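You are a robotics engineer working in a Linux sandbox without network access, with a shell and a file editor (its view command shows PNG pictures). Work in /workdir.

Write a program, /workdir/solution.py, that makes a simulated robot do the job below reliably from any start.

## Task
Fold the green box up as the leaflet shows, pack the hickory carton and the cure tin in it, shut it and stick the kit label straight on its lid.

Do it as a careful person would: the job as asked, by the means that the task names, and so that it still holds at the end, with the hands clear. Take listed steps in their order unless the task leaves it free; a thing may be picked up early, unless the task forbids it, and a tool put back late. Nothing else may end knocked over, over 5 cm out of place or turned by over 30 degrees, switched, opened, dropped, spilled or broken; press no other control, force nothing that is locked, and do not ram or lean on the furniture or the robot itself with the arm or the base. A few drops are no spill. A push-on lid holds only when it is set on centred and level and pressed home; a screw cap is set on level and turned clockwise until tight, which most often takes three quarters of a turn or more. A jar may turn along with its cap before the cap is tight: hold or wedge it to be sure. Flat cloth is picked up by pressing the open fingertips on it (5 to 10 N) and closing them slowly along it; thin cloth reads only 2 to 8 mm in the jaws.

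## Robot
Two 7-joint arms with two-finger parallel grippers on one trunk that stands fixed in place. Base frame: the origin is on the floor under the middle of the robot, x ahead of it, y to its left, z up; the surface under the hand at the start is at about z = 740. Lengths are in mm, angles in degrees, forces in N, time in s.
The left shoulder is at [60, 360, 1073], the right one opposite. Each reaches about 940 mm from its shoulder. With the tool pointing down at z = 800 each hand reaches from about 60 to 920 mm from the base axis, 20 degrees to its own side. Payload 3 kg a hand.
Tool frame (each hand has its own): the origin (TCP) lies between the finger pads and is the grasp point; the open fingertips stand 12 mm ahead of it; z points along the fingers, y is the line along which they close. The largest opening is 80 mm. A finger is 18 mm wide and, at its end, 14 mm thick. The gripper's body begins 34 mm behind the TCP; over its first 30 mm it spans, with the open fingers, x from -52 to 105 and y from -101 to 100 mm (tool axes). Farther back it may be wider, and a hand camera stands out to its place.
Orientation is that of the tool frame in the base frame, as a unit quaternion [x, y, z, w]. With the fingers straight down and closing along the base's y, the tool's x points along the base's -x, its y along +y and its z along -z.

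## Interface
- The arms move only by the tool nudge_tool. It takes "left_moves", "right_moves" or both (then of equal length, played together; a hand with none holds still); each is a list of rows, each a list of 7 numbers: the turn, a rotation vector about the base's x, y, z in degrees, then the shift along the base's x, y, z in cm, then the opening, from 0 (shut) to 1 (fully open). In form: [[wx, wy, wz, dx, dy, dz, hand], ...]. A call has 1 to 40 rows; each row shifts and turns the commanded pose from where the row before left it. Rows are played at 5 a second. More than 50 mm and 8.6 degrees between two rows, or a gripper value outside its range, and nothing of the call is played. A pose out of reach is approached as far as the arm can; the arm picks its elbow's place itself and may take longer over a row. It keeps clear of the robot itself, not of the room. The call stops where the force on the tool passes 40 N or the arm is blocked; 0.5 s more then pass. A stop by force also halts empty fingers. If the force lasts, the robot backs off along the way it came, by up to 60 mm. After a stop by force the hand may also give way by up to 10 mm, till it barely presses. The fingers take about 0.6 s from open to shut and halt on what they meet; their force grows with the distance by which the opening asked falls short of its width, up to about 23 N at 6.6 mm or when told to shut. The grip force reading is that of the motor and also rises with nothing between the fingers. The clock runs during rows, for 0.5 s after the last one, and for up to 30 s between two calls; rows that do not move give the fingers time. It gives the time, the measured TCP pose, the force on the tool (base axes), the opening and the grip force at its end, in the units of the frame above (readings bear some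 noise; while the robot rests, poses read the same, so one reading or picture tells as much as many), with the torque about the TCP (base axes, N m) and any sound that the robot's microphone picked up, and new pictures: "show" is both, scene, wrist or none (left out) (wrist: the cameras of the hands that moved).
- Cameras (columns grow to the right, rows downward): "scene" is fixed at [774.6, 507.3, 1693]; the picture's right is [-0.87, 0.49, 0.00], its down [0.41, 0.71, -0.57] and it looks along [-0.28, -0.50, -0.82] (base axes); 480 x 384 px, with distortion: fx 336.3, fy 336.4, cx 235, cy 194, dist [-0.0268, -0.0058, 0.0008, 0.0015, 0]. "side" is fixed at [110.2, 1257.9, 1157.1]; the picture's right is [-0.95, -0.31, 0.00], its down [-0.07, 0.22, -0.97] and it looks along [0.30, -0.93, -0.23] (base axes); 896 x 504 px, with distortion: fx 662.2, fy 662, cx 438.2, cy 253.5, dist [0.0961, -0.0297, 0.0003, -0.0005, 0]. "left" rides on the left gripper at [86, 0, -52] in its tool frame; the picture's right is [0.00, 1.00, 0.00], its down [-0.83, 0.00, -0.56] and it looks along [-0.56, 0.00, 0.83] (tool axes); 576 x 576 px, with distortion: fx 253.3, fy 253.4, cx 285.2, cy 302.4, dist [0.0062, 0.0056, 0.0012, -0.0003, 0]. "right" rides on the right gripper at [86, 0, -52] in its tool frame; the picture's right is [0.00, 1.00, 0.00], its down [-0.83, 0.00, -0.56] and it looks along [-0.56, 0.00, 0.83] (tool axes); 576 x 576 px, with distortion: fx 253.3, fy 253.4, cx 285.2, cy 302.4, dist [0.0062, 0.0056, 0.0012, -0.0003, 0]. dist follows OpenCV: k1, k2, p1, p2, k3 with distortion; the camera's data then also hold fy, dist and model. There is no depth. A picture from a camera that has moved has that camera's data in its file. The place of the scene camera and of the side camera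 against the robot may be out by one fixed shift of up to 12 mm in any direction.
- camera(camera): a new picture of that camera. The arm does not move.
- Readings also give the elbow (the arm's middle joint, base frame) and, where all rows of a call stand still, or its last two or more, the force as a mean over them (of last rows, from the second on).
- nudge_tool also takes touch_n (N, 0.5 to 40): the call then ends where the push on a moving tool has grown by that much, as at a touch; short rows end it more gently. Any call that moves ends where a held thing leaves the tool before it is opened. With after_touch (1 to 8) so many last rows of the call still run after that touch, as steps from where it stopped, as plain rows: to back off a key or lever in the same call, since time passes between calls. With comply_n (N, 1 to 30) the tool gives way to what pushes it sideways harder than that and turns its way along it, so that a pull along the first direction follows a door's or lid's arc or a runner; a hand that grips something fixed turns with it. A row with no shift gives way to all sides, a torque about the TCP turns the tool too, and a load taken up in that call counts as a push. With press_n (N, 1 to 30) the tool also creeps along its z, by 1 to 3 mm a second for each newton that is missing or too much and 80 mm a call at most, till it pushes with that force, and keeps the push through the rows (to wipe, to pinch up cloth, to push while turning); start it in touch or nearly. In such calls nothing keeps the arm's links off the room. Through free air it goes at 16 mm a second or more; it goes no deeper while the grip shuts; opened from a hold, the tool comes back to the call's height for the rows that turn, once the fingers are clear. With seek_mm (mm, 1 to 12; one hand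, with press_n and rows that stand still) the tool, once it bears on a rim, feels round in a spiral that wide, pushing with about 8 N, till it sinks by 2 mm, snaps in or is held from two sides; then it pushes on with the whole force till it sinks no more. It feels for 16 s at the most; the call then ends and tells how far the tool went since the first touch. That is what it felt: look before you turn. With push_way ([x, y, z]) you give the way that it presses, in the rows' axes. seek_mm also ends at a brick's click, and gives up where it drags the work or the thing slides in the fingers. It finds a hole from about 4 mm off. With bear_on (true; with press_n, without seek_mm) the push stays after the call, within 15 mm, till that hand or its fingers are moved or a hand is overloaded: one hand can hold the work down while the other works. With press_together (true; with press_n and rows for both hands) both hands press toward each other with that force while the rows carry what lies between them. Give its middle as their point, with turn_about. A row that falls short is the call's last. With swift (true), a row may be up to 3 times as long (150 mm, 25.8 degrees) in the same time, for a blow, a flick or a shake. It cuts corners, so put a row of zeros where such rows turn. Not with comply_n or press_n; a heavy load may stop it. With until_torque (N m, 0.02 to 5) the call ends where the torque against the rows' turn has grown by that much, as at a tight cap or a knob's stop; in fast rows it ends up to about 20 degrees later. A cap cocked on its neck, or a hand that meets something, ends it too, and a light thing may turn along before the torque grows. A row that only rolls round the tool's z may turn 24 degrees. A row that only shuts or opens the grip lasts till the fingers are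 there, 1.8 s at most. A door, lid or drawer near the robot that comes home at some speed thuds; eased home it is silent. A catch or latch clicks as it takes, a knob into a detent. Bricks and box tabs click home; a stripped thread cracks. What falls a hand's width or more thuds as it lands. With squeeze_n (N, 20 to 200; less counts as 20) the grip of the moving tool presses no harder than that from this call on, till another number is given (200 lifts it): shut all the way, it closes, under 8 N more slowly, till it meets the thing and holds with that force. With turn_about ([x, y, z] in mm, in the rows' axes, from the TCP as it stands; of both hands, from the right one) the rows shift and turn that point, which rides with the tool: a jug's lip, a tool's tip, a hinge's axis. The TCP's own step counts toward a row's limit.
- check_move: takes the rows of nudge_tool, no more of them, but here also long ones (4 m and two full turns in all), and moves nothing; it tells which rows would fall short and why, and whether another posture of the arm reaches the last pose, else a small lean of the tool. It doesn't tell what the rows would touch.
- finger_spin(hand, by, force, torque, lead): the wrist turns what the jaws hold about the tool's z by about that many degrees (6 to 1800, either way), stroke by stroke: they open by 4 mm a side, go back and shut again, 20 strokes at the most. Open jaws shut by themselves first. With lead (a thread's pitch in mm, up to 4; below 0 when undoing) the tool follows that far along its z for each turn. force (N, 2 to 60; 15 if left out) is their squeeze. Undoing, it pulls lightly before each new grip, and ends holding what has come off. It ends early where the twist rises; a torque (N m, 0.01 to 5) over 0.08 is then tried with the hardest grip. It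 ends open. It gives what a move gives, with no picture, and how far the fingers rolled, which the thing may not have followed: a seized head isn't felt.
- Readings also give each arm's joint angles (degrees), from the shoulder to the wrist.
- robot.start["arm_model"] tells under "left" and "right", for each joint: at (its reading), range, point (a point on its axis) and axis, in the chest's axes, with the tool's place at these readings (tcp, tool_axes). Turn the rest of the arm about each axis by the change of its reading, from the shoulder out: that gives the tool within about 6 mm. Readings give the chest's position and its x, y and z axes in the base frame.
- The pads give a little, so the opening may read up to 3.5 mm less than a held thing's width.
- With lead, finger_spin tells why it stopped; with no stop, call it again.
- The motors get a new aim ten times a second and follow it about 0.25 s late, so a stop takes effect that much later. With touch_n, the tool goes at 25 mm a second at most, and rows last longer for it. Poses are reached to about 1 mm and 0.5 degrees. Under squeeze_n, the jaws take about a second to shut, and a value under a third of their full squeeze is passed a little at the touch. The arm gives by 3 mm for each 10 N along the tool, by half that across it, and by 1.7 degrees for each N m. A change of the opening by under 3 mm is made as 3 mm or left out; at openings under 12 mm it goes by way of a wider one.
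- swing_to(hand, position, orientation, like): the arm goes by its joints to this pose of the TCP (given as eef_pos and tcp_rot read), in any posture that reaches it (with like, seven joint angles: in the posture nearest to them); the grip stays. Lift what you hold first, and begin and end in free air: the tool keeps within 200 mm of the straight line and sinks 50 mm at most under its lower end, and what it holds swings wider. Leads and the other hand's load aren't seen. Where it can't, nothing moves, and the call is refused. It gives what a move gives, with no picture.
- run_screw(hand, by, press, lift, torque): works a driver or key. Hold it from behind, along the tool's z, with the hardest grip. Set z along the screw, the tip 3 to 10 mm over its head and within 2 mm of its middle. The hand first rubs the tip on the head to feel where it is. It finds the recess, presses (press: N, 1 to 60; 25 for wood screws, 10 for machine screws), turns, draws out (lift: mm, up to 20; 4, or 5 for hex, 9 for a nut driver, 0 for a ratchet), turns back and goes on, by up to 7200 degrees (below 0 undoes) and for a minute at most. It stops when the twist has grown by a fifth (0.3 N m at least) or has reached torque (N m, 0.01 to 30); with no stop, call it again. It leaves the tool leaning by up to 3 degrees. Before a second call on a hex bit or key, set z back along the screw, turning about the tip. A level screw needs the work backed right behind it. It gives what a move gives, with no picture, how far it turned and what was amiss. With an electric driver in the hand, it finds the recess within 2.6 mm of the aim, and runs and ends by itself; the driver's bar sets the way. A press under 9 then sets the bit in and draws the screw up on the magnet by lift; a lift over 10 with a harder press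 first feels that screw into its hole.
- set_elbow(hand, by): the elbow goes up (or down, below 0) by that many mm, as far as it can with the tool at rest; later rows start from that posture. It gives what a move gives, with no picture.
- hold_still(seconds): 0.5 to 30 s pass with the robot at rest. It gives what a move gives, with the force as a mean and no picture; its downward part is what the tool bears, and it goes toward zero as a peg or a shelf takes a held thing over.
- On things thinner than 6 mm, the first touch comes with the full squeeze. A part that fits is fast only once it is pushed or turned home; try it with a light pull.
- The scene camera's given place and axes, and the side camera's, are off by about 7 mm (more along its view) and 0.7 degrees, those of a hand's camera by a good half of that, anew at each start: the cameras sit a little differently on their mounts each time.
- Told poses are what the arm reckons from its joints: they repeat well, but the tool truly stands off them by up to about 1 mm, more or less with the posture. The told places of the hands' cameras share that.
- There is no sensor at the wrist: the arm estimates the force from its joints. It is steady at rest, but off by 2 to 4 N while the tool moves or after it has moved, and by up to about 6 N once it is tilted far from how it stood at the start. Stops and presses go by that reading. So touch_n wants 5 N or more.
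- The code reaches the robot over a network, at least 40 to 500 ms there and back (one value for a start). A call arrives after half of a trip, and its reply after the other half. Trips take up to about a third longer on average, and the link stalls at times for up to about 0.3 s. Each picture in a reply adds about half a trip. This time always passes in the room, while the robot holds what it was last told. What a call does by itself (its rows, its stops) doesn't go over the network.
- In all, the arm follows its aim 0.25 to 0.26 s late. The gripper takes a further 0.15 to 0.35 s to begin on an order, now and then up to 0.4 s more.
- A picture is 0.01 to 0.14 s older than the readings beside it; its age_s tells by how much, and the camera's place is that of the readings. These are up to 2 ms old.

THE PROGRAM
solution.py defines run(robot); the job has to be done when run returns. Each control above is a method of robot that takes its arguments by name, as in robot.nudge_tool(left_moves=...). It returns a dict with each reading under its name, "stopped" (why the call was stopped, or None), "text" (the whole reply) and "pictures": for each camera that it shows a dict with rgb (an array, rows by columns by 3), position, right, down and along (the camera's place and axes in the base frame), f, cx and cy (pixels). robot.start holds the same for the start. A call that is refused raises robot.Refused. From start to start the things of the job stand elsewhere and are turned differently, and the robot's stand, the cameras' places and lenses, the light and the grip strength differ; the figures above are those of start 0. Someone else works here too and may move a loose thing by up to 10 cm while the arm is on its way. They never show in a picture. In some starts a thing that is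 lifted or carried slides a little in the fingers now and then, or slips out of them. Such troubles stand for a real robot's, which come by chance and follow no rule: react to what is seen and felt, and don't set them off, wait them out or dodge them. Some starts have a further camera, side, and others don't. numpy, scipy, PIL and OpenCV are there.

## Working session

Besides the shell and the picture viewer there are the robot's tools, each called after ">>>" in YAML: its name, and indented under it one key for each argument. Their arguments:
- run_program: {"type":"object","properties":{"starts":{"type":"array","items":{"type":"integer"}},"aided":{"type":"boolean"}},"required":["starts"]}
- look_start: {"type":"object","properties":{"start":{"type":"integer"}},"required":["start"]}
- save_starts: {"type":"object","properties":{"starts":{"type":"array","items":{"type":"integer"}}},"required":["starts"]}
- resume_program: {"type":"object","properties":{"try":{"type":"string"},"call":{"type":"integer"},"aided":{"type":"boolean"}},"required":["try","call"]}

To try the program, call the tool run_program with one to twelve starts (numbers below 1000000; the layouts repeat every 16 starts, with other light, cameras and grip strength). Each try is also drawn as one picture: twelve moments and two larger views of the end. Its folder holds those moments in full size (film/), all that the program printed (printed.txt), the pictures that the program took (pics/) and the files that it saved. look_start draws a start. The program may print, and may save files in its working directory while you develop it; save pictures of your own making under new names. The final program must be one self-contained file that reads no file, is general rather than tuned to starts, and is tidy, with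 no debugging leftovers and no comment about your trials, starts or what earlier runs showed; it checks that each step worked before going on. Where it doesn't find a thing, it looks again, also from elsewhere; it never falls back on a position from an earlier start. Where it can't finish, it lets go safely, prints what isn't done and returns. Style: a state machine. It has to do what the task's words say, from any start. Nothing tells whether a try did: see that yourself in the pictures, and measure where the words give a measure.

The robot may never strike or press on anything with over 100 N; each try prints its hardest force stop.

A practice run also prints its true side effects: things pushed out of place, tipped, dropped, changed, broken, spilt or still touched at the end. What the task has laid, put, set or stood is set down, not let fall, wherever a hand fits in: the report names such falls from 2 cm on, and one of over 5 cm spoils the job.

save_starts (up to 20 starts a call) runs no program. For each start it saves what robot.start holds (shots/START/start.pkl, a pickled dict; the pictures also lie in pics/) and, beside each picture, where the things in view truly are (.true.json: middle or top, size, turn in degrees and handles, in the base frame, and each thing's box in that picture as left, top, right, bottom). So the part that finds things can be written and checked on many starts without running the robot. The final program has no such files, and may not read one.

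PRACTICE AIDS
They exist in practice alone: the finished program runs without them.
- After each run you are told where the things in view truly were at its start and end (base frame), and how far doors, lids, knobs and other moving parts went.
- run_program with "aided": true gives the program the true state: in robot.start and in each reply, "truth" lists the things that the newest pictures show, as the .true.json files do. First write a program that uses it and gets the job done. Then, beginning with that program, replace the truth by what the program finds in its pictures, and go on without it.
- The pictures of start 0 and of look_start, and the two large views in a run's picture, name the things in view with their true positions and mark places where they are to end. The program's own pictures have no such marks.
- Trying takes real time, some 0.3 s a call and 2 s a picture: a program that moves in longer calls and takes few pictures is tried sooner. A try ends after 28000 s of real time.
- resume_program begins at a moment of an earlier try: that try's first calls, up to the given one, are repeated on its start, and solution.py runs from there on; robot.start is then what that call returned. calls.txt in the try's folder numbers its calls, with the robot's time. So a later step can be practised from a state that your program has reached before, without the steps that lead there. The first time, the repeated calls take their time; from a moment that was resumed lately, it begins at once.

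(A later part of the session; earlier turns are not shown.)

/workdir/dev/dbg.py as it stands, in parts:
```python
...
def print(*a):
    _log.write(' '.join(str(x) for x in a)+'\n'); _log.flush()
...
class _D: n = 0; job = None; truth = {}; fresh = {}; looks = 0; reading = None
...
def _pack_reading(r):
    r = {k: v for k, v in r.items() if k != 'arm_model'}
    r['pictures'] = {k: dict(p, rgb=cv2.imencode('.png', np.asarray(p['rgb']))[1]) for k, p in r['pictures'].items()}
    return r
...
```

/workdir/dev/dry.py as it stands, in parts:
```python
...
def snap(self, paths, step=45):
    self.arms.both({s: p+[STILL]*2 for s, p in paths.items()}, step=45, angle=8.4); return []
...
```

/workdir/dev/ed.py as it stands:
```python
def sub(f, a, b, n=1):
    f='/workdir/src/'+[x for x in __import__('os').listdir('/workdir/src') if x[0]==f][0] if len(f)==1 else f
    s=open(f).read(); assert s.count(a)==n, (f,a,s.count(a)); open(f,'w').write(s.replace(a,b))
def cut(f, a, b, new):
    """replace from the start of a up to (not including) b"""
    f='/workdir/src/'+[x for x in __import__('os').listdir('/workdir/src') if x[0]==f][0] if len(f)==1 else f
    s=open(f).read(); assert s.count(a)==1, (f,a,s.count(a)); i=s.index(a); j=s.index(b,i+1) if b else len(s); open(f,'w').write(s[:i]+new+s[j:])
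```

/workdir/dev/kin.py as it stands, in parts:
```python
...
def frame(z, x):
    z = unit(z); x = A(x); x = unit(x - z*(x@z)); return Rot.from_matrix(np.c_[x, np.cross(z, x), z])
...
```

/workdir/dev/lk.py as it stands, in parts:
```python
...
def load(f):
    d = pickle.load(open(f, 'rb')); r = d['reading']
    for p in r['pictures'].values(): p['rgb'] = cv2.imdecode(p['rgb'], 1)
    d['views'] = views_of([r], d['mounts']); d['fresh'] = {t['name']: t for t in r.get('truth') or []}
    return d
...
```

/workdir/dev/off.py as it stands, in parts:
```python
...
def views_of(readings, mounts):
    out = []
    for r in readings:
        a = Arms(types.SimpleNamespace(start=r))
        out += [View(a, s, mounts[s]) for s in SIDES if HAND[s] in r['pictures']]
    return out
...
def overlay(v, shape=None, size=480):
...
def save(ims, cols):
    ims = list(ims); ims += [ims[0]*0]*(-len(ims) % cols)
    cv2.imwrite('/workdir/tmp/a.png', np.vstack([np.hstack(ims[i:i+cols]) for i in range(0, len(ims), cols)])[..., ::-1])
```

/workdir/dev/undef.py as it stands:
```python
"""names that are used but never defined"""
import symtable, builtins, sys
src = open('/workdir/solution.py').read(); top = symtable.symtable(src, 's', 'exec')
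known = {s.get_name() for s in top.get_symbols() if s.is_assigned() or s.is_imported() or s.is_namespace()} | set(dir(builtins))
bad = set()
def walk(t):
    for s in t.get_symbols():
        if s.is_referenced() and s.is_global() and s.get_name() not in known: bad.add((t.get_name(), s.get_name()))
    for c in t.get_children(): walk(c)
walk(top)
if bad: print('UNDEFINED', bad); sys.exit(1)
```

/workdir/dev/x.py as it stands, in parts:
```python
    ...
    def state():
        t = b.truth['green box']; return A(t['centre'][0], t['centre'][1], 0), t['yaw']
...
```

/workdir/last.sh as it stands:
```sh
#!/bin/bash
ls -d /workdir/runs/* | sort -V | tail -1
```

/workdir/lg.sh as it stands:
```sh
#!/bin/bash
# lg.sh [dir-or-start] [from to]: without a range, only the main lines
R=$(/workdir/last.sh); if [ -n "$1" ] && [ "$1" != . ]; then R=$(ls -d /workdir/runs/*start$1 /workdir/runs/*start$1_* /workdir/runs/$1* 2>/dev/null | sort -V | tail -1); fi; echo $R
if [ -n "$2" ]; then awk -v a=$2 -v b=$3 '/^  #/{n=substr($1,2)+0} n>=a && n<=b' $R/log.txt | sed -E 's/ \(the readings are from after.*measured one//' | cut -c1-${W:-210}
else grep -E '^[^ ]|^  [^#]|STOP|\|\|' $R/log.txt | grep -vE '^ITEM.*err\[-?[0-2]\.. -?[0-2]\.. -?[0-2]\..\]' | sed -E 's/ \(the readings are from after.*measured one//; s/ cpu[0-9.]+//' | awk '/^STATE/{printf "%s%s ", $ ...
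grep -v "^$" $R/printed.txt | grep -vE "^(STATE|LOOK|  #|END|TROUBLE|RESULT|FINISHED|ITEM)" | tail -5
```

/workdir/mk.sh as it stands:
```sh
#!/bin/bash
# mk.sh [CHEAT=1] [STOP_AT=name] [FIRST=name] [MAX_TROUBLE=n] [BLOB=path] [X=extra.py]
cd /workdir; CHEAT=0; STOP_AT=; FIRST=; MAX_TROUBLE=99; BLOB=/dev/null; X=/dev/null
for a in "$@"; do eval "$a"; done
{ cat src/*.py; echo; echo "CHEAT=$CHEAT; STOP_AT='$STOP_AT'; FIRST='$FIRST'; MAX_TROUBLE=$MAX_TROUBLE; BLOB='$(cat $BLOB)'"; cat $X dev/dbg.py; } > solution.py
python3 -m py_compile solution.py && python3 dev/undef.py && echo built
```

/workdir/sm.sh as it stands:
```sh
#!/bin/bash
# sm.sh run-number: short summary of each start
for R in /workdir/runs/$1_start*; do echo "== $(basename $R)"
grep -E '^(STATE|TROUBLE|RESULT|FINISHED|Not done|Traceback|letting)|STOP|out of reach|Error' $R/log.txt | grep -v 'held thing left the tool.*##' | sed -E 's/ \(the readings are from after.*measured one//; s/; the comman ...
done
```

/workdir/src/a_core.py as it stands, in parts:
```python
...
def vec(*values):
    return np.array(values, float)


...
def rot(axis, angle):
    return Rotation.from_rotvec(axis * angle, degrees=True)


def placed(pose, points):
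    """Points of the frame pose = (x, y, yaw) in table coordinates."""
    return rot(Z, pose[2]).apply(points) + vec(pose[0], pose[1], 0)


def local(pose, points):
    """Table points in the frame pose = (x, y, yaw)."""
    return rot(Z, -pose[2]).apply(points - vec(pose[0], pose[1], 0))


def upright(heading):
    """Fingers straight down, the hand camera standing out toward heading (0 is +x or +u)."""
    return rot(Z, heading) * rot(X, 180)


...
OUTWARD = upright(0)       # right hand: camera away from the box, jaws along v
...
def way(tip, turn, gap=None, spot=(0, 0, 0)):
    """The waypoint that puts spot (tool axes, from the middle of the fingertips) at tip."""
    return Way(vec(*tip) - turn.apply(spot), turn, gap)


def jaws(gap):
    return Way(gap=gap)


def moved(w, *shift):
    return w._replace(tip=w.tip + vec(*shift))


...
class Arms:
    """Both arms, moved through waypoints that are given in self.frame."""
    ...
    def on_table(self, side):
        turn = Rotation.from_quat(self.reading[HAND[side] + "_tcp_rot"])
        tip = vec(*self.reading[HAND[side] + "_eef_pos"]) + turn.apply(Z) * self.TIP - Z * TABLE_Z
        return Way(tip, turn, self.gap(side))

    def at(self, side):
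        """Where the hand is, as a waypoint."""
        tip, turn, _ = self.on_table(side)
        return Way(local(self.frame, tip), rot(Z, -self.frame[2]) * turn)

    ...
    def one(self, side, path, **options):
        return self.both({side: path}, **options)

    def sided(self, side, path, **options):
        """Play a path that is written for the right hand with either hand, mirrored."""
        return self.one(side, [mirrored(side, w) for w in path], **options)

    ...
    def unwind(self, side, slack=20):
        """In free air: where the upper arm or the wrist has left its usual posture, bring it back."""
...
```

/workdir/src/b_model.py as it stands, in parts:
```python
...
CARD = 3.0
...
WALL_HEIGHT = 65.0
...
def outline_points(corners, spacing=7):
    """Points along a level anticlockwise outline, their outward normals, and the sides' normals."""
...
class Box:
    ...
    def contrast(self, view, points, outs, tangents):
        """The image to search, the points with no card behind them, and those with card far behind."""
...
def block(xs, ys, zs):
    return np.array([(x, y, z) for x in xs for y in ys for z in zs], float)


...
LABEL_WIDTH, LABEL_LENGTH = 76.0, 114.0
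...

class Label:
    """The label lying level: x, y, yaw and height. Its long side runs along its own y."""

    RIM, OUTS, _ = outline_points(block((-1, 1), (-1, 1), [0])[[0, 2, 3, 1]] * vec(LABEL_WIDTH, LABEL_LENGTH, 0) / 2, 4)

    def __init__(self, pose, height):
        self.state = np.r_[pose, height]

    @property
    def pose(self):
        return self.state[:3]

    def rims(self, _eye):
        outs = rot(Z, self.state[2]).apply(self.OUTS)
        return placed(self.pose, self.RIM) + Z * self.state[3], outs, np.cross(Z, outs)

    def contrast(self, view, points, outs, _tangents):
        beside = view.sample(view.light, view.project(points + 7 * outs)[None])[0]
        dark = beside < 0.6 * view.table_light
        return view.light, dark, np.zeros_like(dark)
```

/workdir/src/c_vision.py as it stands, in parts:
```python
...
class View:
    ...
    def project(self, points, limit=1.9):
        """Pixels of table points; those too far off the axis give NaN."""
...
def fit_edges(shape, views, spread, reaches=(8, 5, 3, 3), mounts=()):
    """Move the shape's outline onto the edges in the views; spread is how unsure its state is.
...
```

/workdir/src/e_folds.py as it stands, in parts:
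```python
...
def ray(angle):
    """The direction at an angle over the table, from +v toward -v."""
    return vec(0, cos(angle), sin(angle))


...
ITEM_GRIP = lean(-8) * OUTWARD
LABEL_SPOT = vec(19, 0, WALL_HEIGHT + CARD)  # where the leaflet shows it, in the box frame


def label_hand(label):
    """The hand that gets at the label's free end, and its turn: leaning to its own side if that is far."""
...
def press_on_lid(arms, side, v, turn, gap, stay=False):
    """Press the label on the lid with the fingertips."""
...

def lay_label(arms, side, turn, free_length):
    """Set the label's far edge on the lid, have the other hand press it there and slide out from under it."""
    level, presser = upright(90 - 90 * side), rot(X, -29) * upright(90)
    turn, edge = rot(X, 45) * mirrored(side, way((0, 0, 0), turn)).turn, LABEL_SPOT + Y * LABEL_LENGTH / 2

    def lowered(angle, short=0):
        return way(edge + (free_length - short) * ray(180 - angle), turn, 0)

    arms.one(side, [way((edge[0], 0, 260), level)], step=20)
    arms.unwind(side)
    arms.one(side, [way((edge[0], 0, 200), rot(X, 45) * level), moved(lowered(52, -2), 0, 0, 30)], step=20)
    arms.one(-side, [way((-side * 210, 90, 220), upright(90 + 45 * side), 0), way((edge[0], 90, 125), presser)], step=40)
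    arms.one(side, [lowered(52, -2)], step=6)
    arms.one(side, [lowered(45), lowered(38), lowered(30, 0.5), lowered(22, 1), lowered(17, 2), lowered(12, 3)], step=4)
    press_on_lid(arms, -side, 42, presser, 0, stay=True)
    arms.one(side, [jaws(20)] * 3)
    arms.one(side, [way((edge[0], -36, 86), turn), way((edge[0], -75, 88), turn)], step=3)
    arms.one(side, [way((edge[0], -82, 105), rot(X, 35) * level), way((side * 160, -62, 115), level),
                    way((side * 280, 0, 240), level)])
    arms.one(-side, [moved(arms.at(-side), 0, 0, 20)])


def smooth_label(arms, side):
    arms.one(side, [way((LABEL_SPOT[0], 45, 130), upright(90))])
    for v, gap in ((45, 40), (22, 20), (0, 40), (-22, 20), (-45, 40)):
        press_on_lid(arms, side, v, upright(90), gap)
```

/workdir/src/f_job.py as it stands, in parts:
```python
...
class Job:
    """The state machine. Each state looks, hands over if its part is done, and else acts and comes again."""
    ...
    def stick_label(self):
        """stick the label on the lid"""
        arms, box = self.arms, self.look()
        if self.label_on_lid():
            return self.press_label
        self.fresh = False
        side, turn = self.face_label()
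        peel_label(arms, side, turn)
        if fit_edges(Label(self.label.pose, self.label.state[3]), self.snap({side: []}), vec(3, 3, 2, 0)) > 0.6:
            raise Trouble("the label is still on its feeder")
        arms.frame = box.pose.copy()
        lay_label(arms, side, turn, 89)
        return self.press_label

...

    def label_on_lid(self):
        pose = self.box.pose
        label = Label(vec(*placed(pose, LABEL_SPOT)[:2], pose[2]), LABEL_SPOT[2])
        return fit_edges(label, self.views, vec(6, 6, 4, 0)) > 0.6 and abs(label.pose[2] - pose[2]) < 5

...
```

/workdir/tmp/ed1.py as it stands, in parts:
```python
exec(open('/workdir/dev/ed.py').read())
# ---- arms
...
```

View /workdir/runs/114_start144/film.png

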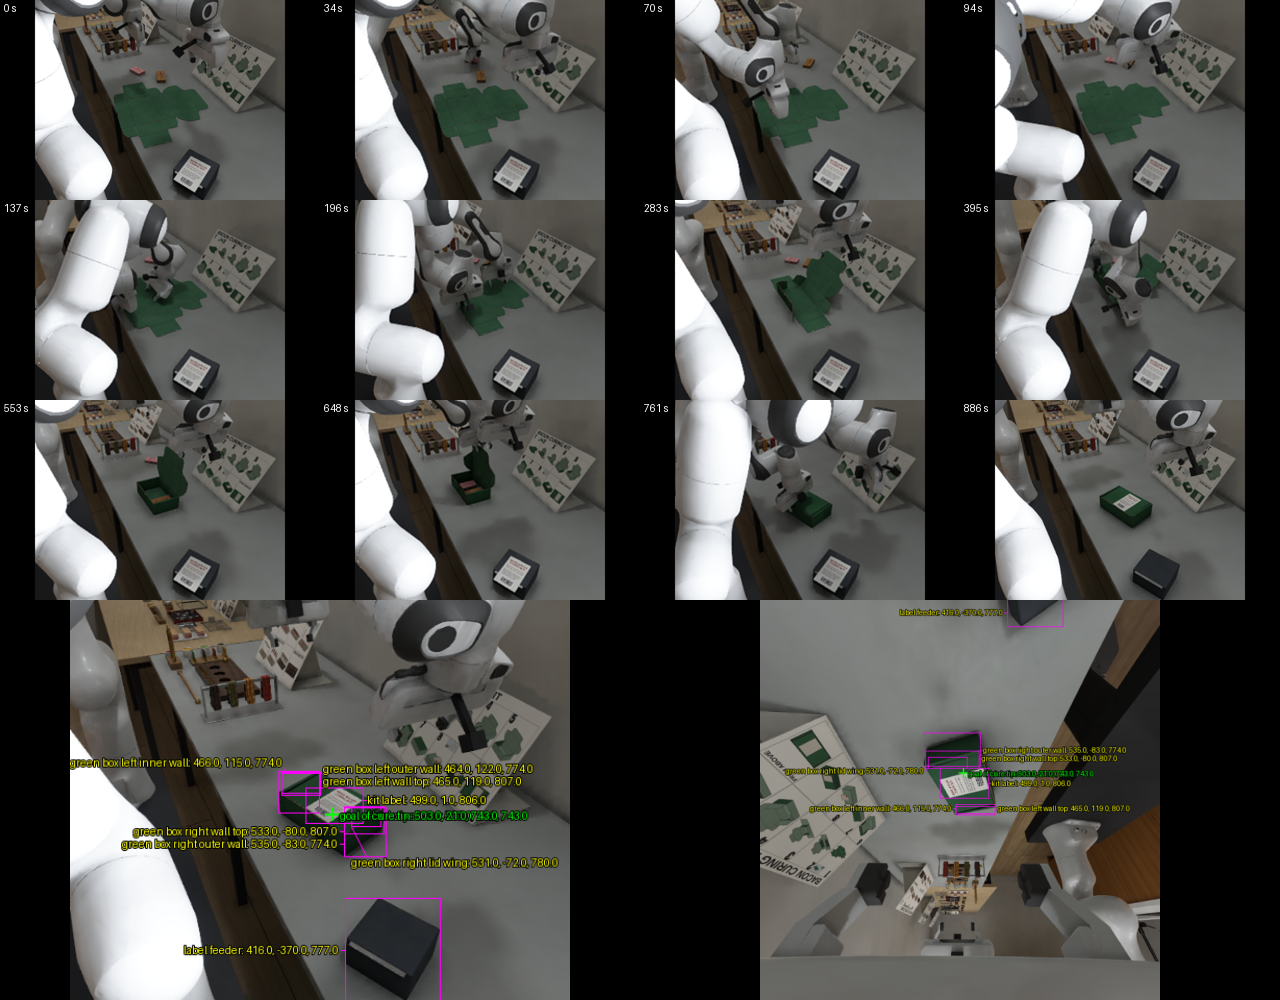

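```bash
cd /workdir; W=260 ./lg.sh . 308 321 | sed -E 's/## .*box\[[^]]*\] y[-0-9]*//'; W=260 ./lg.sh 113_start146 322 342 | sed -E 's/## .*box\[[^]]*\] y[-0-9]*//'; ls runs/114_start144/pics | tail -12
```

```text
/workdir/runs/114_start144
  #308 face_label:1849 t=775 | r[440.7 -759.4 339.9] F[-1 1 -0] g79.5  label[393.0 -382.0 75.0] y-61.0 t0
  #309 face_label:1850 t=778 | l[440.4 1.8 280.0] F[-1 -2 -0] g79.9  label[393.0 -382.0 75.0] y-61.0 t0
  #310 snap:1494 t=781 | l[30.9 -1.1 205.8] F[-2 0 -0] g79.9 
  #311 peel_label:1387 t=783 | l[0.1 -29.6 98.1] F[-0 -0 0] g79.9  label[0.3 -0.3 75.0] y0.3 t0
  #312 peel_label:1388 t=786 | l[0.4 -17.2 72.9] F[-1 -2 1] g79.9  label[0.3 -0.3 75.0] y0.3 t0
  #313 peel_label:1389 t=790 | l[-0.4 12.4 95.8] F[-1 -2 -0] g79.9  label[0.5 6.4 96.0] y0.3 t28
  #314 peel_label:1390 t=792 | l[0.2 -27.8 86.4] F[-1 -0 0] g0.4  label[0.5 6.4 97.0] y0.3 t9
  #315 peel_label:1391 t=794 | l[0.0 -25.4 104.6] F[-1 -1 -0] g0.4  label[0.5 6.4 106.0] y0.3 t32
  #316 peel_label:1392 t=796 | l[0.3 -11.6 139.8] F[-2 -0 -0] g0.4  label[1.0 7.2 124.0] y0.3 t66
  #317 peel_label:1393 t=799 | l[30.0 -0.0 204.8] F[-1 -1 -0] g0.4  label[29.8 -0.5 181.0] y0.3 t91
  #318 snap:1494 t=800 | l[29.8 -0.1 205.2] F[-1 -1 -0] g0.4 
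  #319 lay_label:1415 t=805 | l[18.6 0.2 259.6] F[1 -2 -1] g0.4  label[8.5 0.5 238.0] y0.2 t89
  #320 swing_to (array([31, 10, 8, 119, 0, 50, -29]), array([32, 7, 7, 119, -1, 54, -32]))
  #321 lay_label:1417 t=810 | l[19.5 0.9 170.6] F[0 -0 1] g0.4  label[19.7 11.5 149.0] y-0.8 t55
/workdir/runs/113_start146
  #322 swing_to (array([8, 10, 8, 138, 0, 50, -60]), array([10, -22, -0, 137, 22, 63, -90]))
STATE stick_label #322 t=820
  #323 face_label:1824 t=824 | r[439.6 -759.1 340.1] F[0 1 -1] g80.0  label[327.0 -272.0 75.0] y-113.0 t0
  #324 face_label:1825 t=826 | l[439.9 -0.2 280.1] F[-1 3 1] g80.0  label[327.0 -272.0 75.0] y-113.0 t0
  #325 snap:1478 t=828 | l[29.8 0.3 204.1] F[1 -1 -0] g80.0 
  #326 peel_label:1379 t=830 | l[-0.1 -29.3 99.5] F[1 -1 0] g80.0  label[-0.2 0.6 75.0] y0.2 t0
  #327 peel_label:1380 t=833 | l[-0.0 -17.5 71.6] F[0 -2 -2] g80.0  label[-0.2 0.6 75.0] y0.2 t0
  #328 peel_label:1381 t=836 | l[0.3 10.9 97.9] F[1 -5 2] g80.0  label[-0.1 18.1 91.0] y0.2 t0
  #329 peel_label:1382 t=839 | l[0.5 -25.1 89.8] F[-2 2 7] g0.4  label[-0.4 -3.9 107.0] y0.2 t60
  #330 peel_label:1383 t=841 | l[0.6 -26.8 100.2] F[0 -1 -2] g0.4  label[-0.1 10.5 98.0] y0.2 t14
  #331 peel_label:1384 t=843 | l[-0.0 -12.0 140.3] F[-1 -3 -0] g0.4  label[-1.1 15.4 118.0] y0.2 t51
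  #332 peel_label:1385 t=846 | l[29.8 0.1 204.8] F[-1 -2 -2] g0.4  label[29.4 0.2 170.0] y0.2 t90
  #333 snap:1478 t=847 | l[29.6 0.3 204.6] F[-1 -2 -1] g0.4 
  #334 lay_label:1407 t=852 | l[19.7 0.8 169.3] F[-0 -0 2] g0.4  label[18.4 20.2 140.0] y-0.3 t55
  #335 lay_label:1408 t=859 | r[18.8 89.6 124.9] F[-1 0 -1] g0.0  label[18.4 20.2 140.0] y-0.3 t55
  #336 lay_label:1409 t=861 | l[19.3 0.7 139.2] F[1 -1 2] g0.4  label[18.1 22.5 111.0] y0.7 t51
  #337 lay_label:1410 t=865 | l[18.0 -26.9 85.9] F[1 -1 0] g0.4  label[16.7 9.2 84.0] y0.7 t12
  #338 press_on_lid:1391 t=867 | r[19.5 41.9 73.2] F[0 1 -1] g0.0  label[16.7 9.2 84.0] y0.7 t12
  #339 press_on_lid:1392 t=868 | r[19.5 42.1 71.5] F[-0 -0 0] g0.0 TOUCH  label[16.7 9.2 84.0] y0.7 t12
  #340 press_on_lid:1394 t=870 | r[19.5 42.4 71.4] F[1 -4 9] g0.0  label[16.7 9.2 84.0] y0.7 t12
  #341 lay_label:1412 t=871 | l[18.0 -27.0 86.0] F[1 -0 -0] g20.4  label[16.6 6.0 80.0] y0.7 t14
  #342 lay_label:1413 t=875 | l[18.8 -74.6 87.6] F[-0 2 0] g20.4  label[16.9 3.8 67.0] y0.7 t2
363_left.json
363_left.png
371_left.json
371_left.png
386_left.json
386_left.png
386_right.json
386_right.png
411_left.json
411_left.png
411_right.json
411_right.png
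```

```bash
cd /workdir; sed -n '1p;305,308p' runs/114_start144/calls.txt | cut -c1-100; cat > tmp/p.py <<'EOF'
exec(open('/workdir/dev/ed.py').read())
cut('b', 'class Label:', '    def contrast(self, view, points, outs, _tangents)', '''class Label:
    """The label on a plane, given by its turn and origin: x, y, yaw and height. Its long side is its own y."""

    CORNERS = block((-1, 1), (-1, 1), [0])[[0, 2, 3, 1]] * vec(LABEL_WIDTH, LABEL_LENGTH, 0) / 2
    RIM, OUTS, _ = outline_points(CORNERS, 4)

    def __init__(self, pose, height, plane=(Rotation.identity(), 0)):
        self.state = np.r_[pose, height]
        self.plane = plane

    @property
    def pose(self):
        return self.state[:3]

    def rims(self, _eye):
        turn, origin = self.plane
        points, outs = placed(self.pose, self.RIM) + Z * self.state[3], rot(Z, self.state[2]).apply(self.OUTS)
        return turn.apply(points) + origin, turn.apply(outs), turn.apply(np.cross(Z, outs))

''')
sub('b', 'view.project(points + 7 * outs)', 'view.project(points + 8 * outs)')
sub('e', '''LABEL_SPOT = vec(19, 0, WALL_HEIGHT + CARD)  # where the leaflet shows it, in the box frame
''', '''LABEL_SPOT = vec(19, 0, WALL_HEIGHT + CARD)  # where the leaflet shows it, in the box frame
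LABEL_SLOPE = rot(X, -58)                    # of the label as it hangs from the tilted jaws
PRESSER = rot(X, -29) * upright(90)
''')
cut('e', 'def lay_label(', 'def smooth_label', '''def offer_label(arms, side, turn):
    """Bring the label over the lid, sloping down toward its back edge."""
    level, u = upright(90 - 90 * side), LABEL_SPOT[0]
    arms.one(side, [way((u, 0, 260), level)], step=20)
    arms.unwind(side)
    arms.sided(side, [way((side * u, 0, 200), rot(X, 45) * OUTWARD), way((side * u, 0, 170), rot(X, 45) * turn)], step=20)


def lay_label(arms, side, held):
    """Set the label's far edge on the lid, have the other hand press it there and slide out from under it.

    held is the label's pose in its own plane, from the fingertips.
    """
    level, turn = upright(90 - 90 * side), rot(ray(45), -held[2]) * arms.at(side).turn
    aside, along, _ = local(held, vec(0, 0, 0))
    edge, free_length = LABEL_SPOT + vec(aside, LABEL_LENGTH / 2, 0), LABEL_LENGTH / 2 - along

    def lowered(angle, short=0):
        return way(edge + (free_length - short) * ray(180 - angle), turn, 0)

    arms.one(-side, [way((LABEL_SPOT[0], 90, 125), PRESSER)])
    arms.one(side, [moved(lowered(52, -2), 0, 0, 20), lowered(52, -2)], step=6)
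    arms.one(side, [lowered(45), lowered(38), lowered(30, 0.5), lowered(22, 1), lowered(17, 2), lowered(12, 3)], step=4)
    press_on_lid(arms, -side, 42, PRESSER, 0, stay=True)
    arms.one(side, [jaws(20)] * 3)
    arms.one(side, [moved(lowered(12, 3), 0, -9, 0)._replace(gap=20), way((edge[0], -75, 88), turn)], step=3)
    arms.one(side, [way((edge[0], -82, 105), rot(X, 35) * level), way((side * 160, -62, 115), level),
                    way((side * 280, 0, 240), level)])
    arms.one(-side, [moved(arms.at(-side), 0, 0, 20)])


''')
sub('e', '''    arms.one(side, [moved(lowered(12, 3), 0, -9, 0)._replace(gap=20), way((edge[0], -75, 88), turn)], step=3)
''', '''    arms.one(side, [way((edge[0], -75, 88), turn)], step=3)
''')
sub('f', '''        lay_label(arms, side, turn, 89)
''', '''        offer_label(arms, side, turn)
        lay_label(arms, side, self.held_label(side))
''')
sub('f', '''    def label_on_lid(self):''', '''    def held_label(self, side):
        """The pose of the label that hangs from this hand, as the other one sees it against the lid."""
        arms = self.arms
        plane = rot(Z, arms.frame[2]) * LABEL_SLOPE, arms.on_table(side).tip
        views = self.snap({-side: [way((-side * 210, 110, 220), upright(90 + 45 * side), 0),
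                                   way((LABEL_SPOT[0], 115, 170), PRESSER)]}, 40)
        label = Label(vec(0, 32, 0), 0, plane)
        if fit_edges(label, views, vec(10, 15, 8, 0), (18, 8, 4, 3)) < 0.6:
            print("The label is not clearly seen in the jaws; it is laid as it was gripped.")
            return vec(0, 30, 0)
        return label.pose

    def label_on_lid(self):''')
EOF
python3 tmp/p.py; cat >> dev/dbg.py <<'EOF'
_held = Job.held_label
def _h(self, side):
    p = _held(self, side); print('HELD', np.array2string(p, formatter={'float': lambda x: '%.1f' % x}))
    _pk.dump(dict(reading=_pack_reading(_D.reading), mounts=self.mounts, frame=self.arms.frame, side=side), open('held%03d.pkl' % _D.n, 'wb')); return p
Job.held_label = _h
EOF
for k in 0 1 2 5; do python3 dev/dry.py $k hands | grep -E "layout|label|let_go|Not"; done; ./mk.sh BLOB=runs/114_start144/state307.bin MAX_TROUBLE=0
```

```text
1 1.9 s nudge_tool
305 762.9 s nudge_tool
306 765.4 s nudge_tool
307 769.5 s nudge_tool
308 774.6 s nudge_tool
The label is not clearly seen in the jaws; it is laid as it was gripped.
layout 0 calls 327 rows 2568 swings 15 time 677
  lay_label                      hands  31 arm  83 margin 13 l j4 err 0 j6 20l fast 16 
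  press_on_lid<lay_label         hands  19 arm  83 margin 43 r j4 err 1 j6 78r fast 8 
The label is not clearly seen in the jaws; it is laid as it was gripped.
layout 1 calls 319 rows 2539 swings 10 time 667
  lay_label                      hands  34 arm  80 margin 27 r j4 err 0 j6 18r fast 18 
  press_on_lid<lay_label         hands  24 arm  80 margin 55 l j2 err 1 j6 68l fast 5 
The label is not clearly seen in the jaws; it is laid as it was gripped.
layout 2 calls 327 rows 2580 swings 17 time 679
  lay_label                      hands  38 arm  80 margin 7 l j4 err 0 j6 19l fast 17 
  press_on_lid<lay_label         hands  24 arm  80 margin 51 r j7 err 1 j6 73r fast 6 
The label is not clearly seen in the jaws; it is laid as it was gripped.
layout 5 calls 327 rows 2629 swings 16 time 689
  held_label                     hands  55 arm  93 margin 15 r j4 err 0 j6 52r fast 18 
  lay_label                      hands  38 arm  77 margin 13 l j4 err 0 j6 20l fast 16 
  press_on_lid<lay_label         hands  24 arm  80 margin 43 r j4 err 1 j6 78r fast 8 
built
```

>>> resume_program:
  try: "114_start144"
  call: 307
  aided: true

```text
start 144: the program ran to its end; ended at 887 s after 51 calls; force stops 0; side effects: none; picture: runs/115_start144/film.png
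truly, at the start (base frame, mm): green box middle [406.0, 74.0, 741.0], turned -97.0 degrees; hickory carton middle [616.0, 306.0, 750.0], turned -112.0 degrees; green box inside top [410.0, 73.0, 743.0], turned -97.0 degrees; cure tin middle [514.0, 433.0, 750.0], turned -70.0 degrees; kit label middle [393.0, -382.0, 815.0], turned -61.0 degrees; green box left inner wall middle [434.0, 284.0, 741.0], turned to 0.0 degrees (shut 90.0, open 0.0); green box left wall top middle [429.0, 249.0, 741.0], turned to 0.0 degrees (shut 90.0, open 0.0); green box left outer wall middle [424.0, 214.0, 741.0], turned to 0.0 degrees (shut 90.0, open 0.0); green box left back ear middle [521.0, 195.0, 741.0], turned to 0.0 degrees (shut 90.0, open 0.0); green box left front ear middle [327.0, 220.0, 741.0], turned to -0.0 degrees (shut 90.0, open 0.0); green box left lid wing middle [618.0, 169.0, 741.0], turned to 0.0 degrees (shut 90.0, open 0.0); green box right lid wing middle [587.0, -72.0, 741.0], turned to 0.0 degrees (shut 90.0, open 0.0); green box right back ear middle [486.0, -72.0, 741.0], turned to 0.0 degrees (shut 90.0, open 0.0); green box back wall middle [505.0, 61.0, 741.0], turned to -0.0 degrees (shut 90.0, open 0.0); green box front wall middle [308.0, 87.0, 741.0], turned to 0.0 degrees (shut 90.0, open 0.0); green box right inner wall middle [379.0, -136.0, 741.0], turned to 0.0 degrees (shut 90.0, open 0.0)
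truly, at the end (base frame, mm): green box middle [499.0, 20.0, 741.0], turned -71.0 degrees; hickory carton middle [516.0, -18.0, 753.0], turned -161.0 degrees; kit label middle [507.0, 2.0, 806.0], turned -72.0 degrees; green box right wall top middle [533.0, -80.0, 807.0], turned to 88.5 degrees (shut 90.0, open 0.0); green box left wall top middle [465.0, 119.0, 807.0], turned to 90.3 degrees (shut 90.0, open 0.0); green box right front ear middle [498.0, -92.0, 773.0], turned to 89.6 degrees (shut 90.0, open 0.0); green box right lid wing middle [531.0, -72.0, 780.0], turned to 90.6 degrees (shut 90.0, open 0.0); green box right outer wall middle [534.0, -83.0, 774.0], turned to 89.6 degrees (shut 90.0, open 0.0); green box right inner wall middle [532.0, -76.0, 775.0], turned to 90.9 degrees (shut 90.0, open 0.0); label feeder middle [416.0, -370.0, 777.0], turned -61.0 degrees; green box left lid wing middle [468.0, 111.0, 780.0], turned to 92.4 degrees (shut 90.0, open 0.0); green box left outer wall middle [464.0, 122.0, 774.0], turned to 89.6 degrees (shut 90.0, open 0.0); green box left inner wall middle [466.0, 116.0, 774.0], turned to 89.1 degrees (shut 90.0, open 0.0); green box right back ear middle [567.0, -68.0, 772.0], turned to 89.6 degrees (shut 90.0, open 0.0); green box lid middle [500.0, 20.0, 804.0], turned to 91.5 degrees (shut 90.0, open 0.0); green box back wall middle [561.0, 41.0, 774.0], turned to 90.6 degrees (shut 90.0, open 0.0)
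truly, parts that move: green box left inner wall turns from 90 (shut) to 0 (open) degrees: 0 at the start, 0 to 89.1 on the way, 89.1 at the end; green box left wall top turns from 90 (shut) to 0 (open) degrees: 0 at the start, 0 to 90.3 on the way, 90.3 at the end; green box left outer wall turns from 90 (shut) to 0 (open) degrees: 0 at the start, 0 to 89.6 on the way, 89.6 at the end; green box left back ear turns from 90 (shut) to 0 (open) degrees: 0 at the start, 0 to 0 on the way, 0 at the end; green box left front ear turns from 90 (shut) to 0 (open) degrees: -0 at the start, -0 to -0 on the way, -0 at the end; green box left lid wing turns from 90 (shut) to 0 (open) degrees: 0 at the start, 0 to 92.4 on the way, 92.4 at the end; green box right lid wing turns from 90 (shut) to 0 (open) degrees: 0 at the start, 0 to 90.7 on the way, 90.6 at the end; green box right back ear turns from 90 (shut) to 0 (open) degrees: 0 at the start, 0 to 89.6 on the way, 89.6 at the end
```

```bash
cd /workdir; ./sm.sh 115; W=260 ./lg.sh . 316 333 | sed -E 's/## .*box\[[^]]*\] y[-0-9]*//'; cat dev/off.py; cat > dev/hl.py <<'EOF'
"""hl.py held.pkl...: overlay of the held label"""
exec(open('/workdir/dev/off.py').read())
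ims = []
for f in sys.argv[1:]:
    d = pickle.load(open(f, 'rb')); r = d['reading']
    for p in r['pictures'].values(): p['rgb'] = cv2.imdecode(p['rgb'], 1)
    views = views_of([r], d['mounts']); a = Arms.__new__(Arms); a.reading = r
    label = Label(vec(0, 32, 0), 0, (rot(Z, d['frame'][2]) * LABEL_SLOPE, a.on_table(d['side']).tip))
    print('%.2f' % fit_edges(label, views, vec(10, 15, 8, 0), (18, 8, 4, 3)), label.pose); ims.append(overlay(views[0], label, 576))
save(ims, 2)
EOF
python3 dev/hl.py runs/115_start144/held*.pkl
```

```text
== 115_start144
stick_label#307 press_label#333 finish#357
RESULT kit label[20 2 66] y-1 t2; cure tin[-42 5 13] y-89 t0; hickory carton[41 4 13] y-90 t0; 
FINISHED #358 t=886 
/workdir/runs/115_start144
  #316 peel_label:1396 t=795 | l[-0.3 -24.1 101.8] F[-1 0 -1] g0.4  label[0.7 10.8 100.0] y0.3 t20
  #317 peel_label:1397 t=797 | l[-0.3 -13.0 141.2] F[-0 -0 -0] g0.4  label[0.3 12.2 120.0] y0.3 t57
  #318 peel_label:1398 t=800 | l[30.7 0.3 204.5] F[-2 -1 -0] g0.4  label[31.2 -0.2 172.0] y0.3 t90
  #319 snap:1508 t=801 | l[30.6 0.6 204.2] F[-1 -1 0] g0.4 
  #320 offer_label:1415 t=806 | l[20.0 0.7 260.1] F[1 -2 1] g0.4 
  #321 swing_to (array([31, 10, 8, 118, 0, 50, -29]), array([33, 8, 6, 118, -1, 54, -32]))
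  #322 offer_label:1417 t=810 | l[19.1 -0.3 169.8] F[-1 -0 0] g0.4 
  #323 snap:1508 t=817 | r[19.2 113.8 169.3] F[-1 -1 0] g0.0 
HELD [-1.2 31.9 -0.2]
  #324 lay_label:1432 t=818 | r[19.4 90.2 125.5] F[-1 0 -1] g0.0  label[20.0 17.7 142.0] y-0.6 t55
  #325 lay_label:1433 t=820 | l[20.4 1.2 140.0] F[-1 -1 1] g0.4  label[20.9 20.5 114.0] y-0.6 t51
  #326 lay_label:1434 t=825 | l[19.8 -26.8 85.2] F[-1 -0 1] g0.4  label[20.6 6.9 84.0] y-0.6 t13
  #327 press_on_lid:1404 t=826 | r[19.5 42.2 72.9] F[-2 -0 0] g0.0  label[20.6 6.9 85.0] y-0.6 t14
  #328 press_on_lid:1405 t=828 | r[19.5 41.9 72.8] F[-1 -0 -0] g0.0 TOUCH  label[20.6 6.9 85.0] y-0.6 t14
  #329 press_on_lid:1407 t=829 | r[19.5 42.3 72.7] F[0 -4 10] g0.0  label[20.6 6.9 85.0] y-0.6 t14
  #330 lay_label:1436 t=831 | l[19.8 -27.0 85.5] F[-2 0 0] g20.4  label[20.6 3.7 80.0] y-0.6 t15
  #331 lay_label:1437 t=835 | l[20.5 -75.1 87.4] F[-1 1 1] g20.4  label[20.9 1.5 66.0] y-0.6 t1
  #332 lay_label:1438 t=839 | l[-281.2 -0.5 239.5] F[-0 -2 -1] g20.4  label[20.9 1.5 66.0] y-0.6 t1
  #333 lay_label:1440 t=840 | r[19.4 42.3 87.3] F[-0 -0 -1] g0.0  label[20.9 1.5 66.0] y-0.6 t2
STATE press_label #333 t=840
"""offline helpers: load the sources, make views from saved readings, overlays"""
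import pickle, glob, time, types, sys
exec(''.join(open(f).read() for f in sorted(glob.glob('/workdir/src/*.py'))))
np.set_printoptions(precision=1, suppress=True, linewidth=200)
def views_of(readings, mounts):
    out = []
    for r in readings:
        a = Arms(types.SimpleNamespace(start=r))
        out += [View(a, s, mounts[s]) for s in SIDES if HAND[s] in r['pictures']]
    return out
def truth_of(readings):
    return {t['name']: t for r in readings for t in r.get('truth') or []}
def overlay(v, shape=None, size=480):
    im = np.clip(v.rgb, 0, 255).astype(np.uint8).copy()
    cv2.drawContours(im, cv2.findContours(v.hidden.astype(np.uint8), cv2.RETR_LIST, cv2.CHAIN_APPROX_NONE)[0], -1, (0,0,255), 1)
    if shape is not None:
        ch, n, t, w = find_edges(shape, v, 3); P = shape.rims(v.eye); px = v.project(P[0]); clear = shape.contrast(v, *P)[1]
        for i, tt, ww in zip(ch, t, w):
            ok = np.linalg.norm(px[i]-tt) < 1.5 and ww > 0.1
            cv2.circle(im, tuple((px[i]*16).astype(int)), 16, ((255,255,0) if clear[i] else (0,255,255)) if ok else (255,0,0), -1, shift=4)
    return cv2.resize(im, (size, size), interpolation=cv2.INTER_AREA)
def save(ims, cols):
    ims = list(ims); ims += [ims[0]*0]*(-len(ims) % cols)
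    cv2.imwrite('/workdir/tmp/a.png', np.vstack([np.hstack(ims[i:i+cols]) for i in range(0, len(ims), cols)])[..., ::-1])
0.76 [-0.8 31.8 -0.2]
```

View /workdir/tmp/a.png

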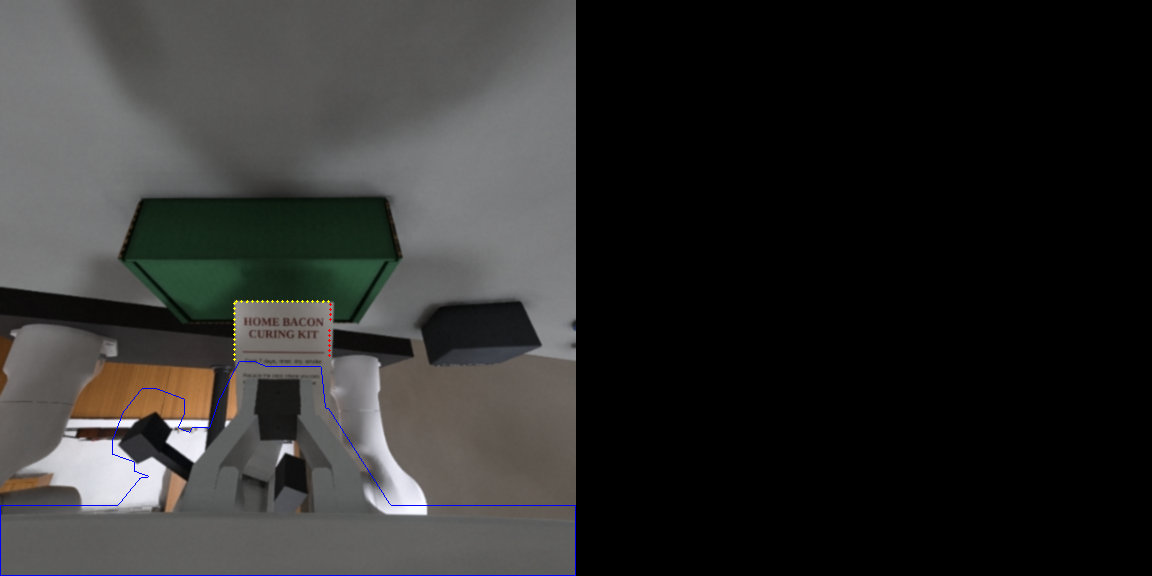

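```bash
cd /workdir; sed -i 's/vec(10, 15, 8, 0)/vec(10, 15, 8, 5)/' src/f_job.py dev/hl.py; python3 dev/hl.py runs/115_start144/held*.pkl; ./mk.sh BLOB=runs/113_start145/state308.bin MAX_TROUBLE=1
```

```text
1.00 [ 0.4 32.3 -0.3]
built
```

>>> resume_program:
  try: "113_start145"
  call: 308
  aided: true

```text
start 145: the program ran to its end; ended at 1015 s after 66 calls; force stops 1, the hardest at 47 N; side effects: none; picture: runs/116_start145/film.png
truly, at the start (base frame, mm): green box middle [488.0, 8.0, 741.0], turned -87.0 degrees; hickory carton middle [673.0, 294.0, 750.0], turned -88.0 degrees; green box inside top [492.0, 8.0, 743.0], turned -87.0 degrees; cure tin middle [503.0, 460.0, 750.0], turned -61.0 degrees; kit label middle [603.0, -306.0, 815.0], turned -118.0 degrees; green box left inner wall middle [476.0, 220.0, 741.0], turned to 0.0 degrees (shut 90.0, open 0.0); green box left wall top middle [478.0, 185.0, 741.0], turned to 0.0 degrees (shut 90.0, open 0.0); green box left outer wall middle [480.0, 149.0, 741.0], turned to 0.0 degrees (shut 90.0, open 0.0); green box left front ear middle [383.0, 137.0, 741.0], turned to -0.0 degrees (shut 90.0, open 0.0); green box left back ear middle [578.0, 148.0, 741.0], turned to 0.0 degrees (shut 90.0, open 0.0); green box right wall top middle [499.0, -169.0, 741.0], turned to 0.0 degrees (shut 90.0, open 0.0); green box right back ear middle [594.0, -121.0, 741.0], turned to 0.0 degrees (shut 90.0, open 0.0); green box right outer wall middle [497.0, -133.0, 741.0], turned to 0.0 degrees (shut 90.0, open 0.0); green box right inner wall middle [501.0, -204.0, 741.0], turned to 0.0 degrees (shut 90.0, open 0.0); label feeder middle [626.0, -318.0, 777.0], turned -118.0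 degrees; green box right lid wing middle [693.0, -102.0, 741.0], turned to 0.0 degrees (shut 90.0, open 0.0)
truly, at the end (base frame, mm): green box middle [489.0, 47.0, 741.0], turned -91.0 degrees; hickory carton middle [485.0, 6.0, 753.0], turned 0.0 degrees; green box inside top [493.0, 47.0, 743.0], turned -91.0 degrees; cure tin middle [502.0, 88.0, 753.0], turned 0.0 degrees; kit label middle [492.0, 29.0, 806.0], turned -91.0 degrees; green box left wall top middle [491.0, 153.0, 807.0], turned to 90.3 degrees (shut 90.0, open 0.0); green box right wall top middle [487.0, -58.0, 807.0], turned to 88.1 degrees (shut 90.0, open 0.0); green box left outer wall middle [491.0, 156.0, 774.0], turned to 89.6 degrees (shut 90.0, open 0.0); green box left lid wing middle [491.0, 143.0, 780.0], turned to 92.8 degrees (shut 90.0, open 0.0); green box right lid wing middle [488.0, -49.0, 780.0], turned to 92.1 degrees (shut 90.0, open 0.0); green box right outer wall middle [487.0, -61.0, 774.0], turned to 89.6 degrees (shut 90.0, open 0.0); green box right back ear middle [524.0, -58.0, 772.0], turned to 89.6 degrees (shut 90.0, open 0.0); green box right inner wall middle [488.0, -54.0, 775.0], turned to 91.3 degrees (shut 90.0, open 0.0); green box left inner wall middle [491.0, 149.0, 774.0], turned to 89.1 degrees (shut 90.0, open 0.0); green box left back ear middle [527.0, 152.0, 772.0], turned to 89.6 degrees (shut 90.0, open 0.0); label feeder middle [626.0, -318.0, 777.0], turned -118.0 degrees
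truly, parts that move: green box left inner wall turns from 90 (shut) to 0 (open) degrees: 0 at the start, 0 to 111.2 on the way, 89.1 at the end; green box left wall top turns from 90 (shut) to 0 (open) degrees: 0 at the start, 0 to 99.4 on the way, 90.3 at the end; green box left outer wall turns from 90 (shut) to 0 (open) degrees: 0 at the start, 0 to 90.4 on the way, 89.6 at the end; green box left front ear turns from 90 (shut) to 0 (open) degrees: -0 at the start, -55.8 to 160.5 on the way, 89.6 at the end; green box left back ear turns from 90 (shut) to 0 (open) degrees: 0 at the start, -1.2 to 162.8 on the way, 89.6 at the end; green box right wall top turns from 90 (shut) to 0 (open) degrees: 0 at the start, -0.1 to 98.4 on the way, 88.1 at the end; green box right back ear turns from 90 (shut) to 0 (open) degrees: 0 at the start, -2.3 to 162.2 on the way, 89.6 at the end; green box right outer wall turns from 90 (shut) to 0 (open) degrees: 0 at the start, 0 to 90.4 on the way, 89.6 at the end
```

```bash
cd /workdir; ./sm.sh 116; W=200 ./lg.sh . 310 326 | sed -E 's/ J\[[^]]*\]\[[^]]*\]//; s/Lw=[0-9]+ //; s/RT=[0-9]+ //; s/Rw=[0-9]+ //; s/F=90 B=91 //'; grep HELD runs/116*/log.txt
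```

```text
== 116_start145
shut#308x2 stick_label#328 press_label#351 finish#373
RESULT kit label[18 3 66] y0 t2; cure tin[-41 12 13] y-89 t0; hickory carton[41 -3 13] y-89 t0; 
FINISHED #374 t=1015 
/workdir/runs/116_start145
  #310 swing_to (array([-1, 10, 8, 132, 0, 50, -85]), array([-2, -16, 2, 131, 22, 67, -100]))
  #311 shut_lid:1353 t=862 | r[330.3 59.8 199.9] F[-1 1 1] g79.9 ## lid=37 tk=54 box[0 1] y-0
  #312 shut_lid:1354 t=866 | l[0.8 -8.7 182.9] F[-0 -1 2] g70.0 ## F=90 B=90 lid=37 tk=54 box[0 1] y-0
  #313 drive:1345 t=867 | l[0.5 -10.1 171.1] F[-1 -1 3] g70.0 ## F=90 B=90 lid=37 tk=55 box[0 1] y-0
  #314 drive:1345 t=869 | l[0.6 -9.6 165.3] F[-2 -1 4] g70.2 ## F=90 B=90 lid=39 tk=59 box[0 1] y-0
  #315 drive:1345 t=871 | l[0.6 -7.9 157.3] F[-0 -1 3] g70.2 ## F=90 B=90 lid=42 tk=65 box[0 5] y-0
  #316 drive:1345 t=873 | l[0.2 -6.1 159.7] F[-1 0 1] g70.0 ## F=90 B=90 lid=44 tk=65 box[0 10] y1
  #317 shut_lid:1359 t=877 | r[40.7 77.5 41.0] F[-1 6 1] g79.9 ## lid=42 tk=74 box[0 3] y-1
  #318 drive:1345 t=879 | l[0.7 -15.6 149.8] F[-1 -4 4] g56.5 ## lid=45 tk=86 box[0 3] y-1
  #319 drive:1345 t=882 | l[0.5 -26.8 123.7] F[-1 -5 5] g38.9 ## lid=56 tk=112 box[0 3] y-1
  #320 drive:1345 t=884 | l[0.5 -31.9 107.7] F[-2 -5 5] g42.5 ## lid=64 tk=112 box[0 4] y-1
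  #321 drive:1345 t=885 | l[0.4 -35.5 93.1] F[-2 -4 4] g42.5 ## lid=72 tk=113 box[0 4] y-1
  #322 drive:1345 t=888 | l[0.7 -35.4 79.6] F[-2 -4 5] g51.1 ## lid=75 tk=106 box[0 4] y-1
  #323 shut_lid:1365 t=890 | l[0.5 -48.4 73.4] F[-1 1 2] g69.8 ## lid=76 tk=100 box[0 1] y-1
  #324 shut_lid:1366 t=891 | l[0.7 -53.2 63.5] F[1 0 5] g70.0 ## F=89 B=91 lid=87 tk=92 box[0 1] y-1
  #325 shut_lid:1367 t=895 | r[259.5 60.2 221.0] F[0 0 0] g79.9 ## F=89 lid=88 tk=92 box[0 1] y-1
  #326 shut_lid:1368 t=898 | l[0.5 -52.6 57.3] F[-0 -0 10] g70.0 ## F=89 lid=92 tk=88 box[0 1] y-1
HELD [2.1 22.7 -0.7]
```

```bash
cd /workdir; ./mk.sh BLOB=runs/113_start145/state327.bin MAX_TROUBLE=1 STOP_AT=stick_label
```

```text
built
```

>>> resume_program:
  try: "113_start145"
  call: 327
  aided: true

```text
start 145: the program ran to its end; ended at 955 s after 20 calls; force stops 0; side effects: none; picture: runs/117_start145/film.png
truly, at the start (base frame, mm): green box middle [488.0, 8.0, 741.0], turned -87.0 degrees; hickory carton middle [673.0, 294.0, 750.0], turned -88.0 degrees; green box inside top [492.0, 8.0, 743.0], turned -87.0 degrees; cure tin middle [503.0, 460.0, 750.0], turned -61.0 degrees; kit label middle [603.0, -306.0, 815.0], turned -118.0 degrees; green box left inner wall middle [476.0, 220.0, 741.0], turned to 0.0 degrees (shut 90.0, open 0.0); green box left wall top middle [478.0, 185.0, 741.0], turned to 0.0 degrees (shut 90.0, open 0.0); green box left outer wall middle [480.0, 149.0, 741.0], turned to 0.0 degrees (shut 90.0, open 0.0); green box left front ear middle [383.0, 137.0, 741.0], turned to -0.0 degrees (shut 90.0, open 0.0); green box left back ear middle [578.0, 148.0, 741.0], turned to 0.0 degrees (shut 90.0, open 0.0); green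 box right wall top middle [499.0, -169.0, 741.0], turned to 0.0 degrees (shut 90.0, open 0.0); green box right back ear middle [594.0, -121.0, 741.0], turned to 0.0 degrees (shut 90.0, open 0.0); green box right outer wall middle [497.0, -133.0, 741.0], turned to 0.0 degrees (shut 90.0, open 0.0); green box right inner wall middle [501.0, -204.0, 741.0], turned to 0.0 degrees (shut 90.0, open 0.0); label feeder middle [626.0, -318.0, 777.0], turned -118.0 degrees; green box right lid wing middle [693.0, -102.0, 741.0], turned to 0.0 degrees (shut 90.0, open 0.0)
truly, at the end (base frame, mm): green box middle [487.0, 47.0, 741.0], turned -91.0 degrees; hickory carton middle [483.0, 5.0, 753.0], turned -1.0 degrees; kit label middle [603.0, -306.0, 815.0], turned -118.0 degrees; green box right wall top middle [485.0, -58.0, 807.0], turned to 88.1 degrees (shut 90.0, open 0.0); green box left wall top middle [489.0, 152.0, 807.0], turned to 90.2 degrees (shut 90.0, open 0.0); green box right outer wall middle [485.0, -62.0, 774.0], turned to 89.6 degrees (shut 90.0, open 0.0); green box right lid wing middle [485.0, -49.0, 780.0], turned to 92.1 degrees (shut 90.0, open 0.0); green box left outer wall middle [489.0, 155.0, 774.0], turned to 89.6 degrees (shut 90.0, open 0.0); green box left lid wing middle [489.0, 143.0, 780.0], turned to 92.7 degrees (shut 90.0, open 0.0); green box right inner wall middle [485.0, -54.0, 775.0], turned to 91.3 degrees (shut 90.0, open 0.0); green box left inner wall middle [489.0, 148.0, 774.0], turned to 89.1 degrees (shut 90.0, open 0.0); label feeder middle [626.0, -318.0, 777.0], turned -118.0 degrees; green box right front ear middle [448.0, -57.0, 773.0], turned to 89.6 degrees (shut 90.0, open 0.0); green box lid middle [488.0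, 47.0, 804.0], turned to 91.5 degrees (shut 90.0, open 0.0); green box back wall middle [553.0, 46.0, 774.0], turned to 90.6 degrees (shut 90.0, open 0.0); green box front wall middle [420.0, 48.0, 774.0], turned to 89.2 degrees (shut 90.0, open 0.0)
truly, parts that move: green box left inner wall turns from 90 (shut) to 0 (open) degrees: 0 at the start, 0 to 89.1 on the way, 89.1 at the end; green box left wall top turns from 90 (shut) to 0 (open) degrees: 0 at the start, 0 to 90.3 on the way, 90.2 at the end; green box left outer wall turns from 90 (shut) to 0 (open) degrees: 0 at the start, 0 to 89.6 on the way, 89.6 at the end; green box left front ear turns from 90 (shut) to 0 (open) degrees: -0 at the start, -0 to 89.6 on the way, 89.6 at the end; green box left back ear turns from 90 (shut) to 0 (open) degrees: 0 at the start, 0 to 0 on the way, 0 at the end; green box right wall top turns from 90 (shut) to 0 (open) degrees: 0 at the start, 0 to 88.1 on the way, 88.1 at the end; green box right back ear turns from 90 (shut) to 0 (open) degrees: 0 at the start, 0 to 0 on the way, 0 at the end; green box right outer wall turns from 90 (shut) to 0 (open) degrees: 0 at the start, 0 to 89.6 on the way, 89.6 at the end
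```

```bash
cd /workdir; ./mk.sh MAX_TROUBLE=5
```

```text
built
```

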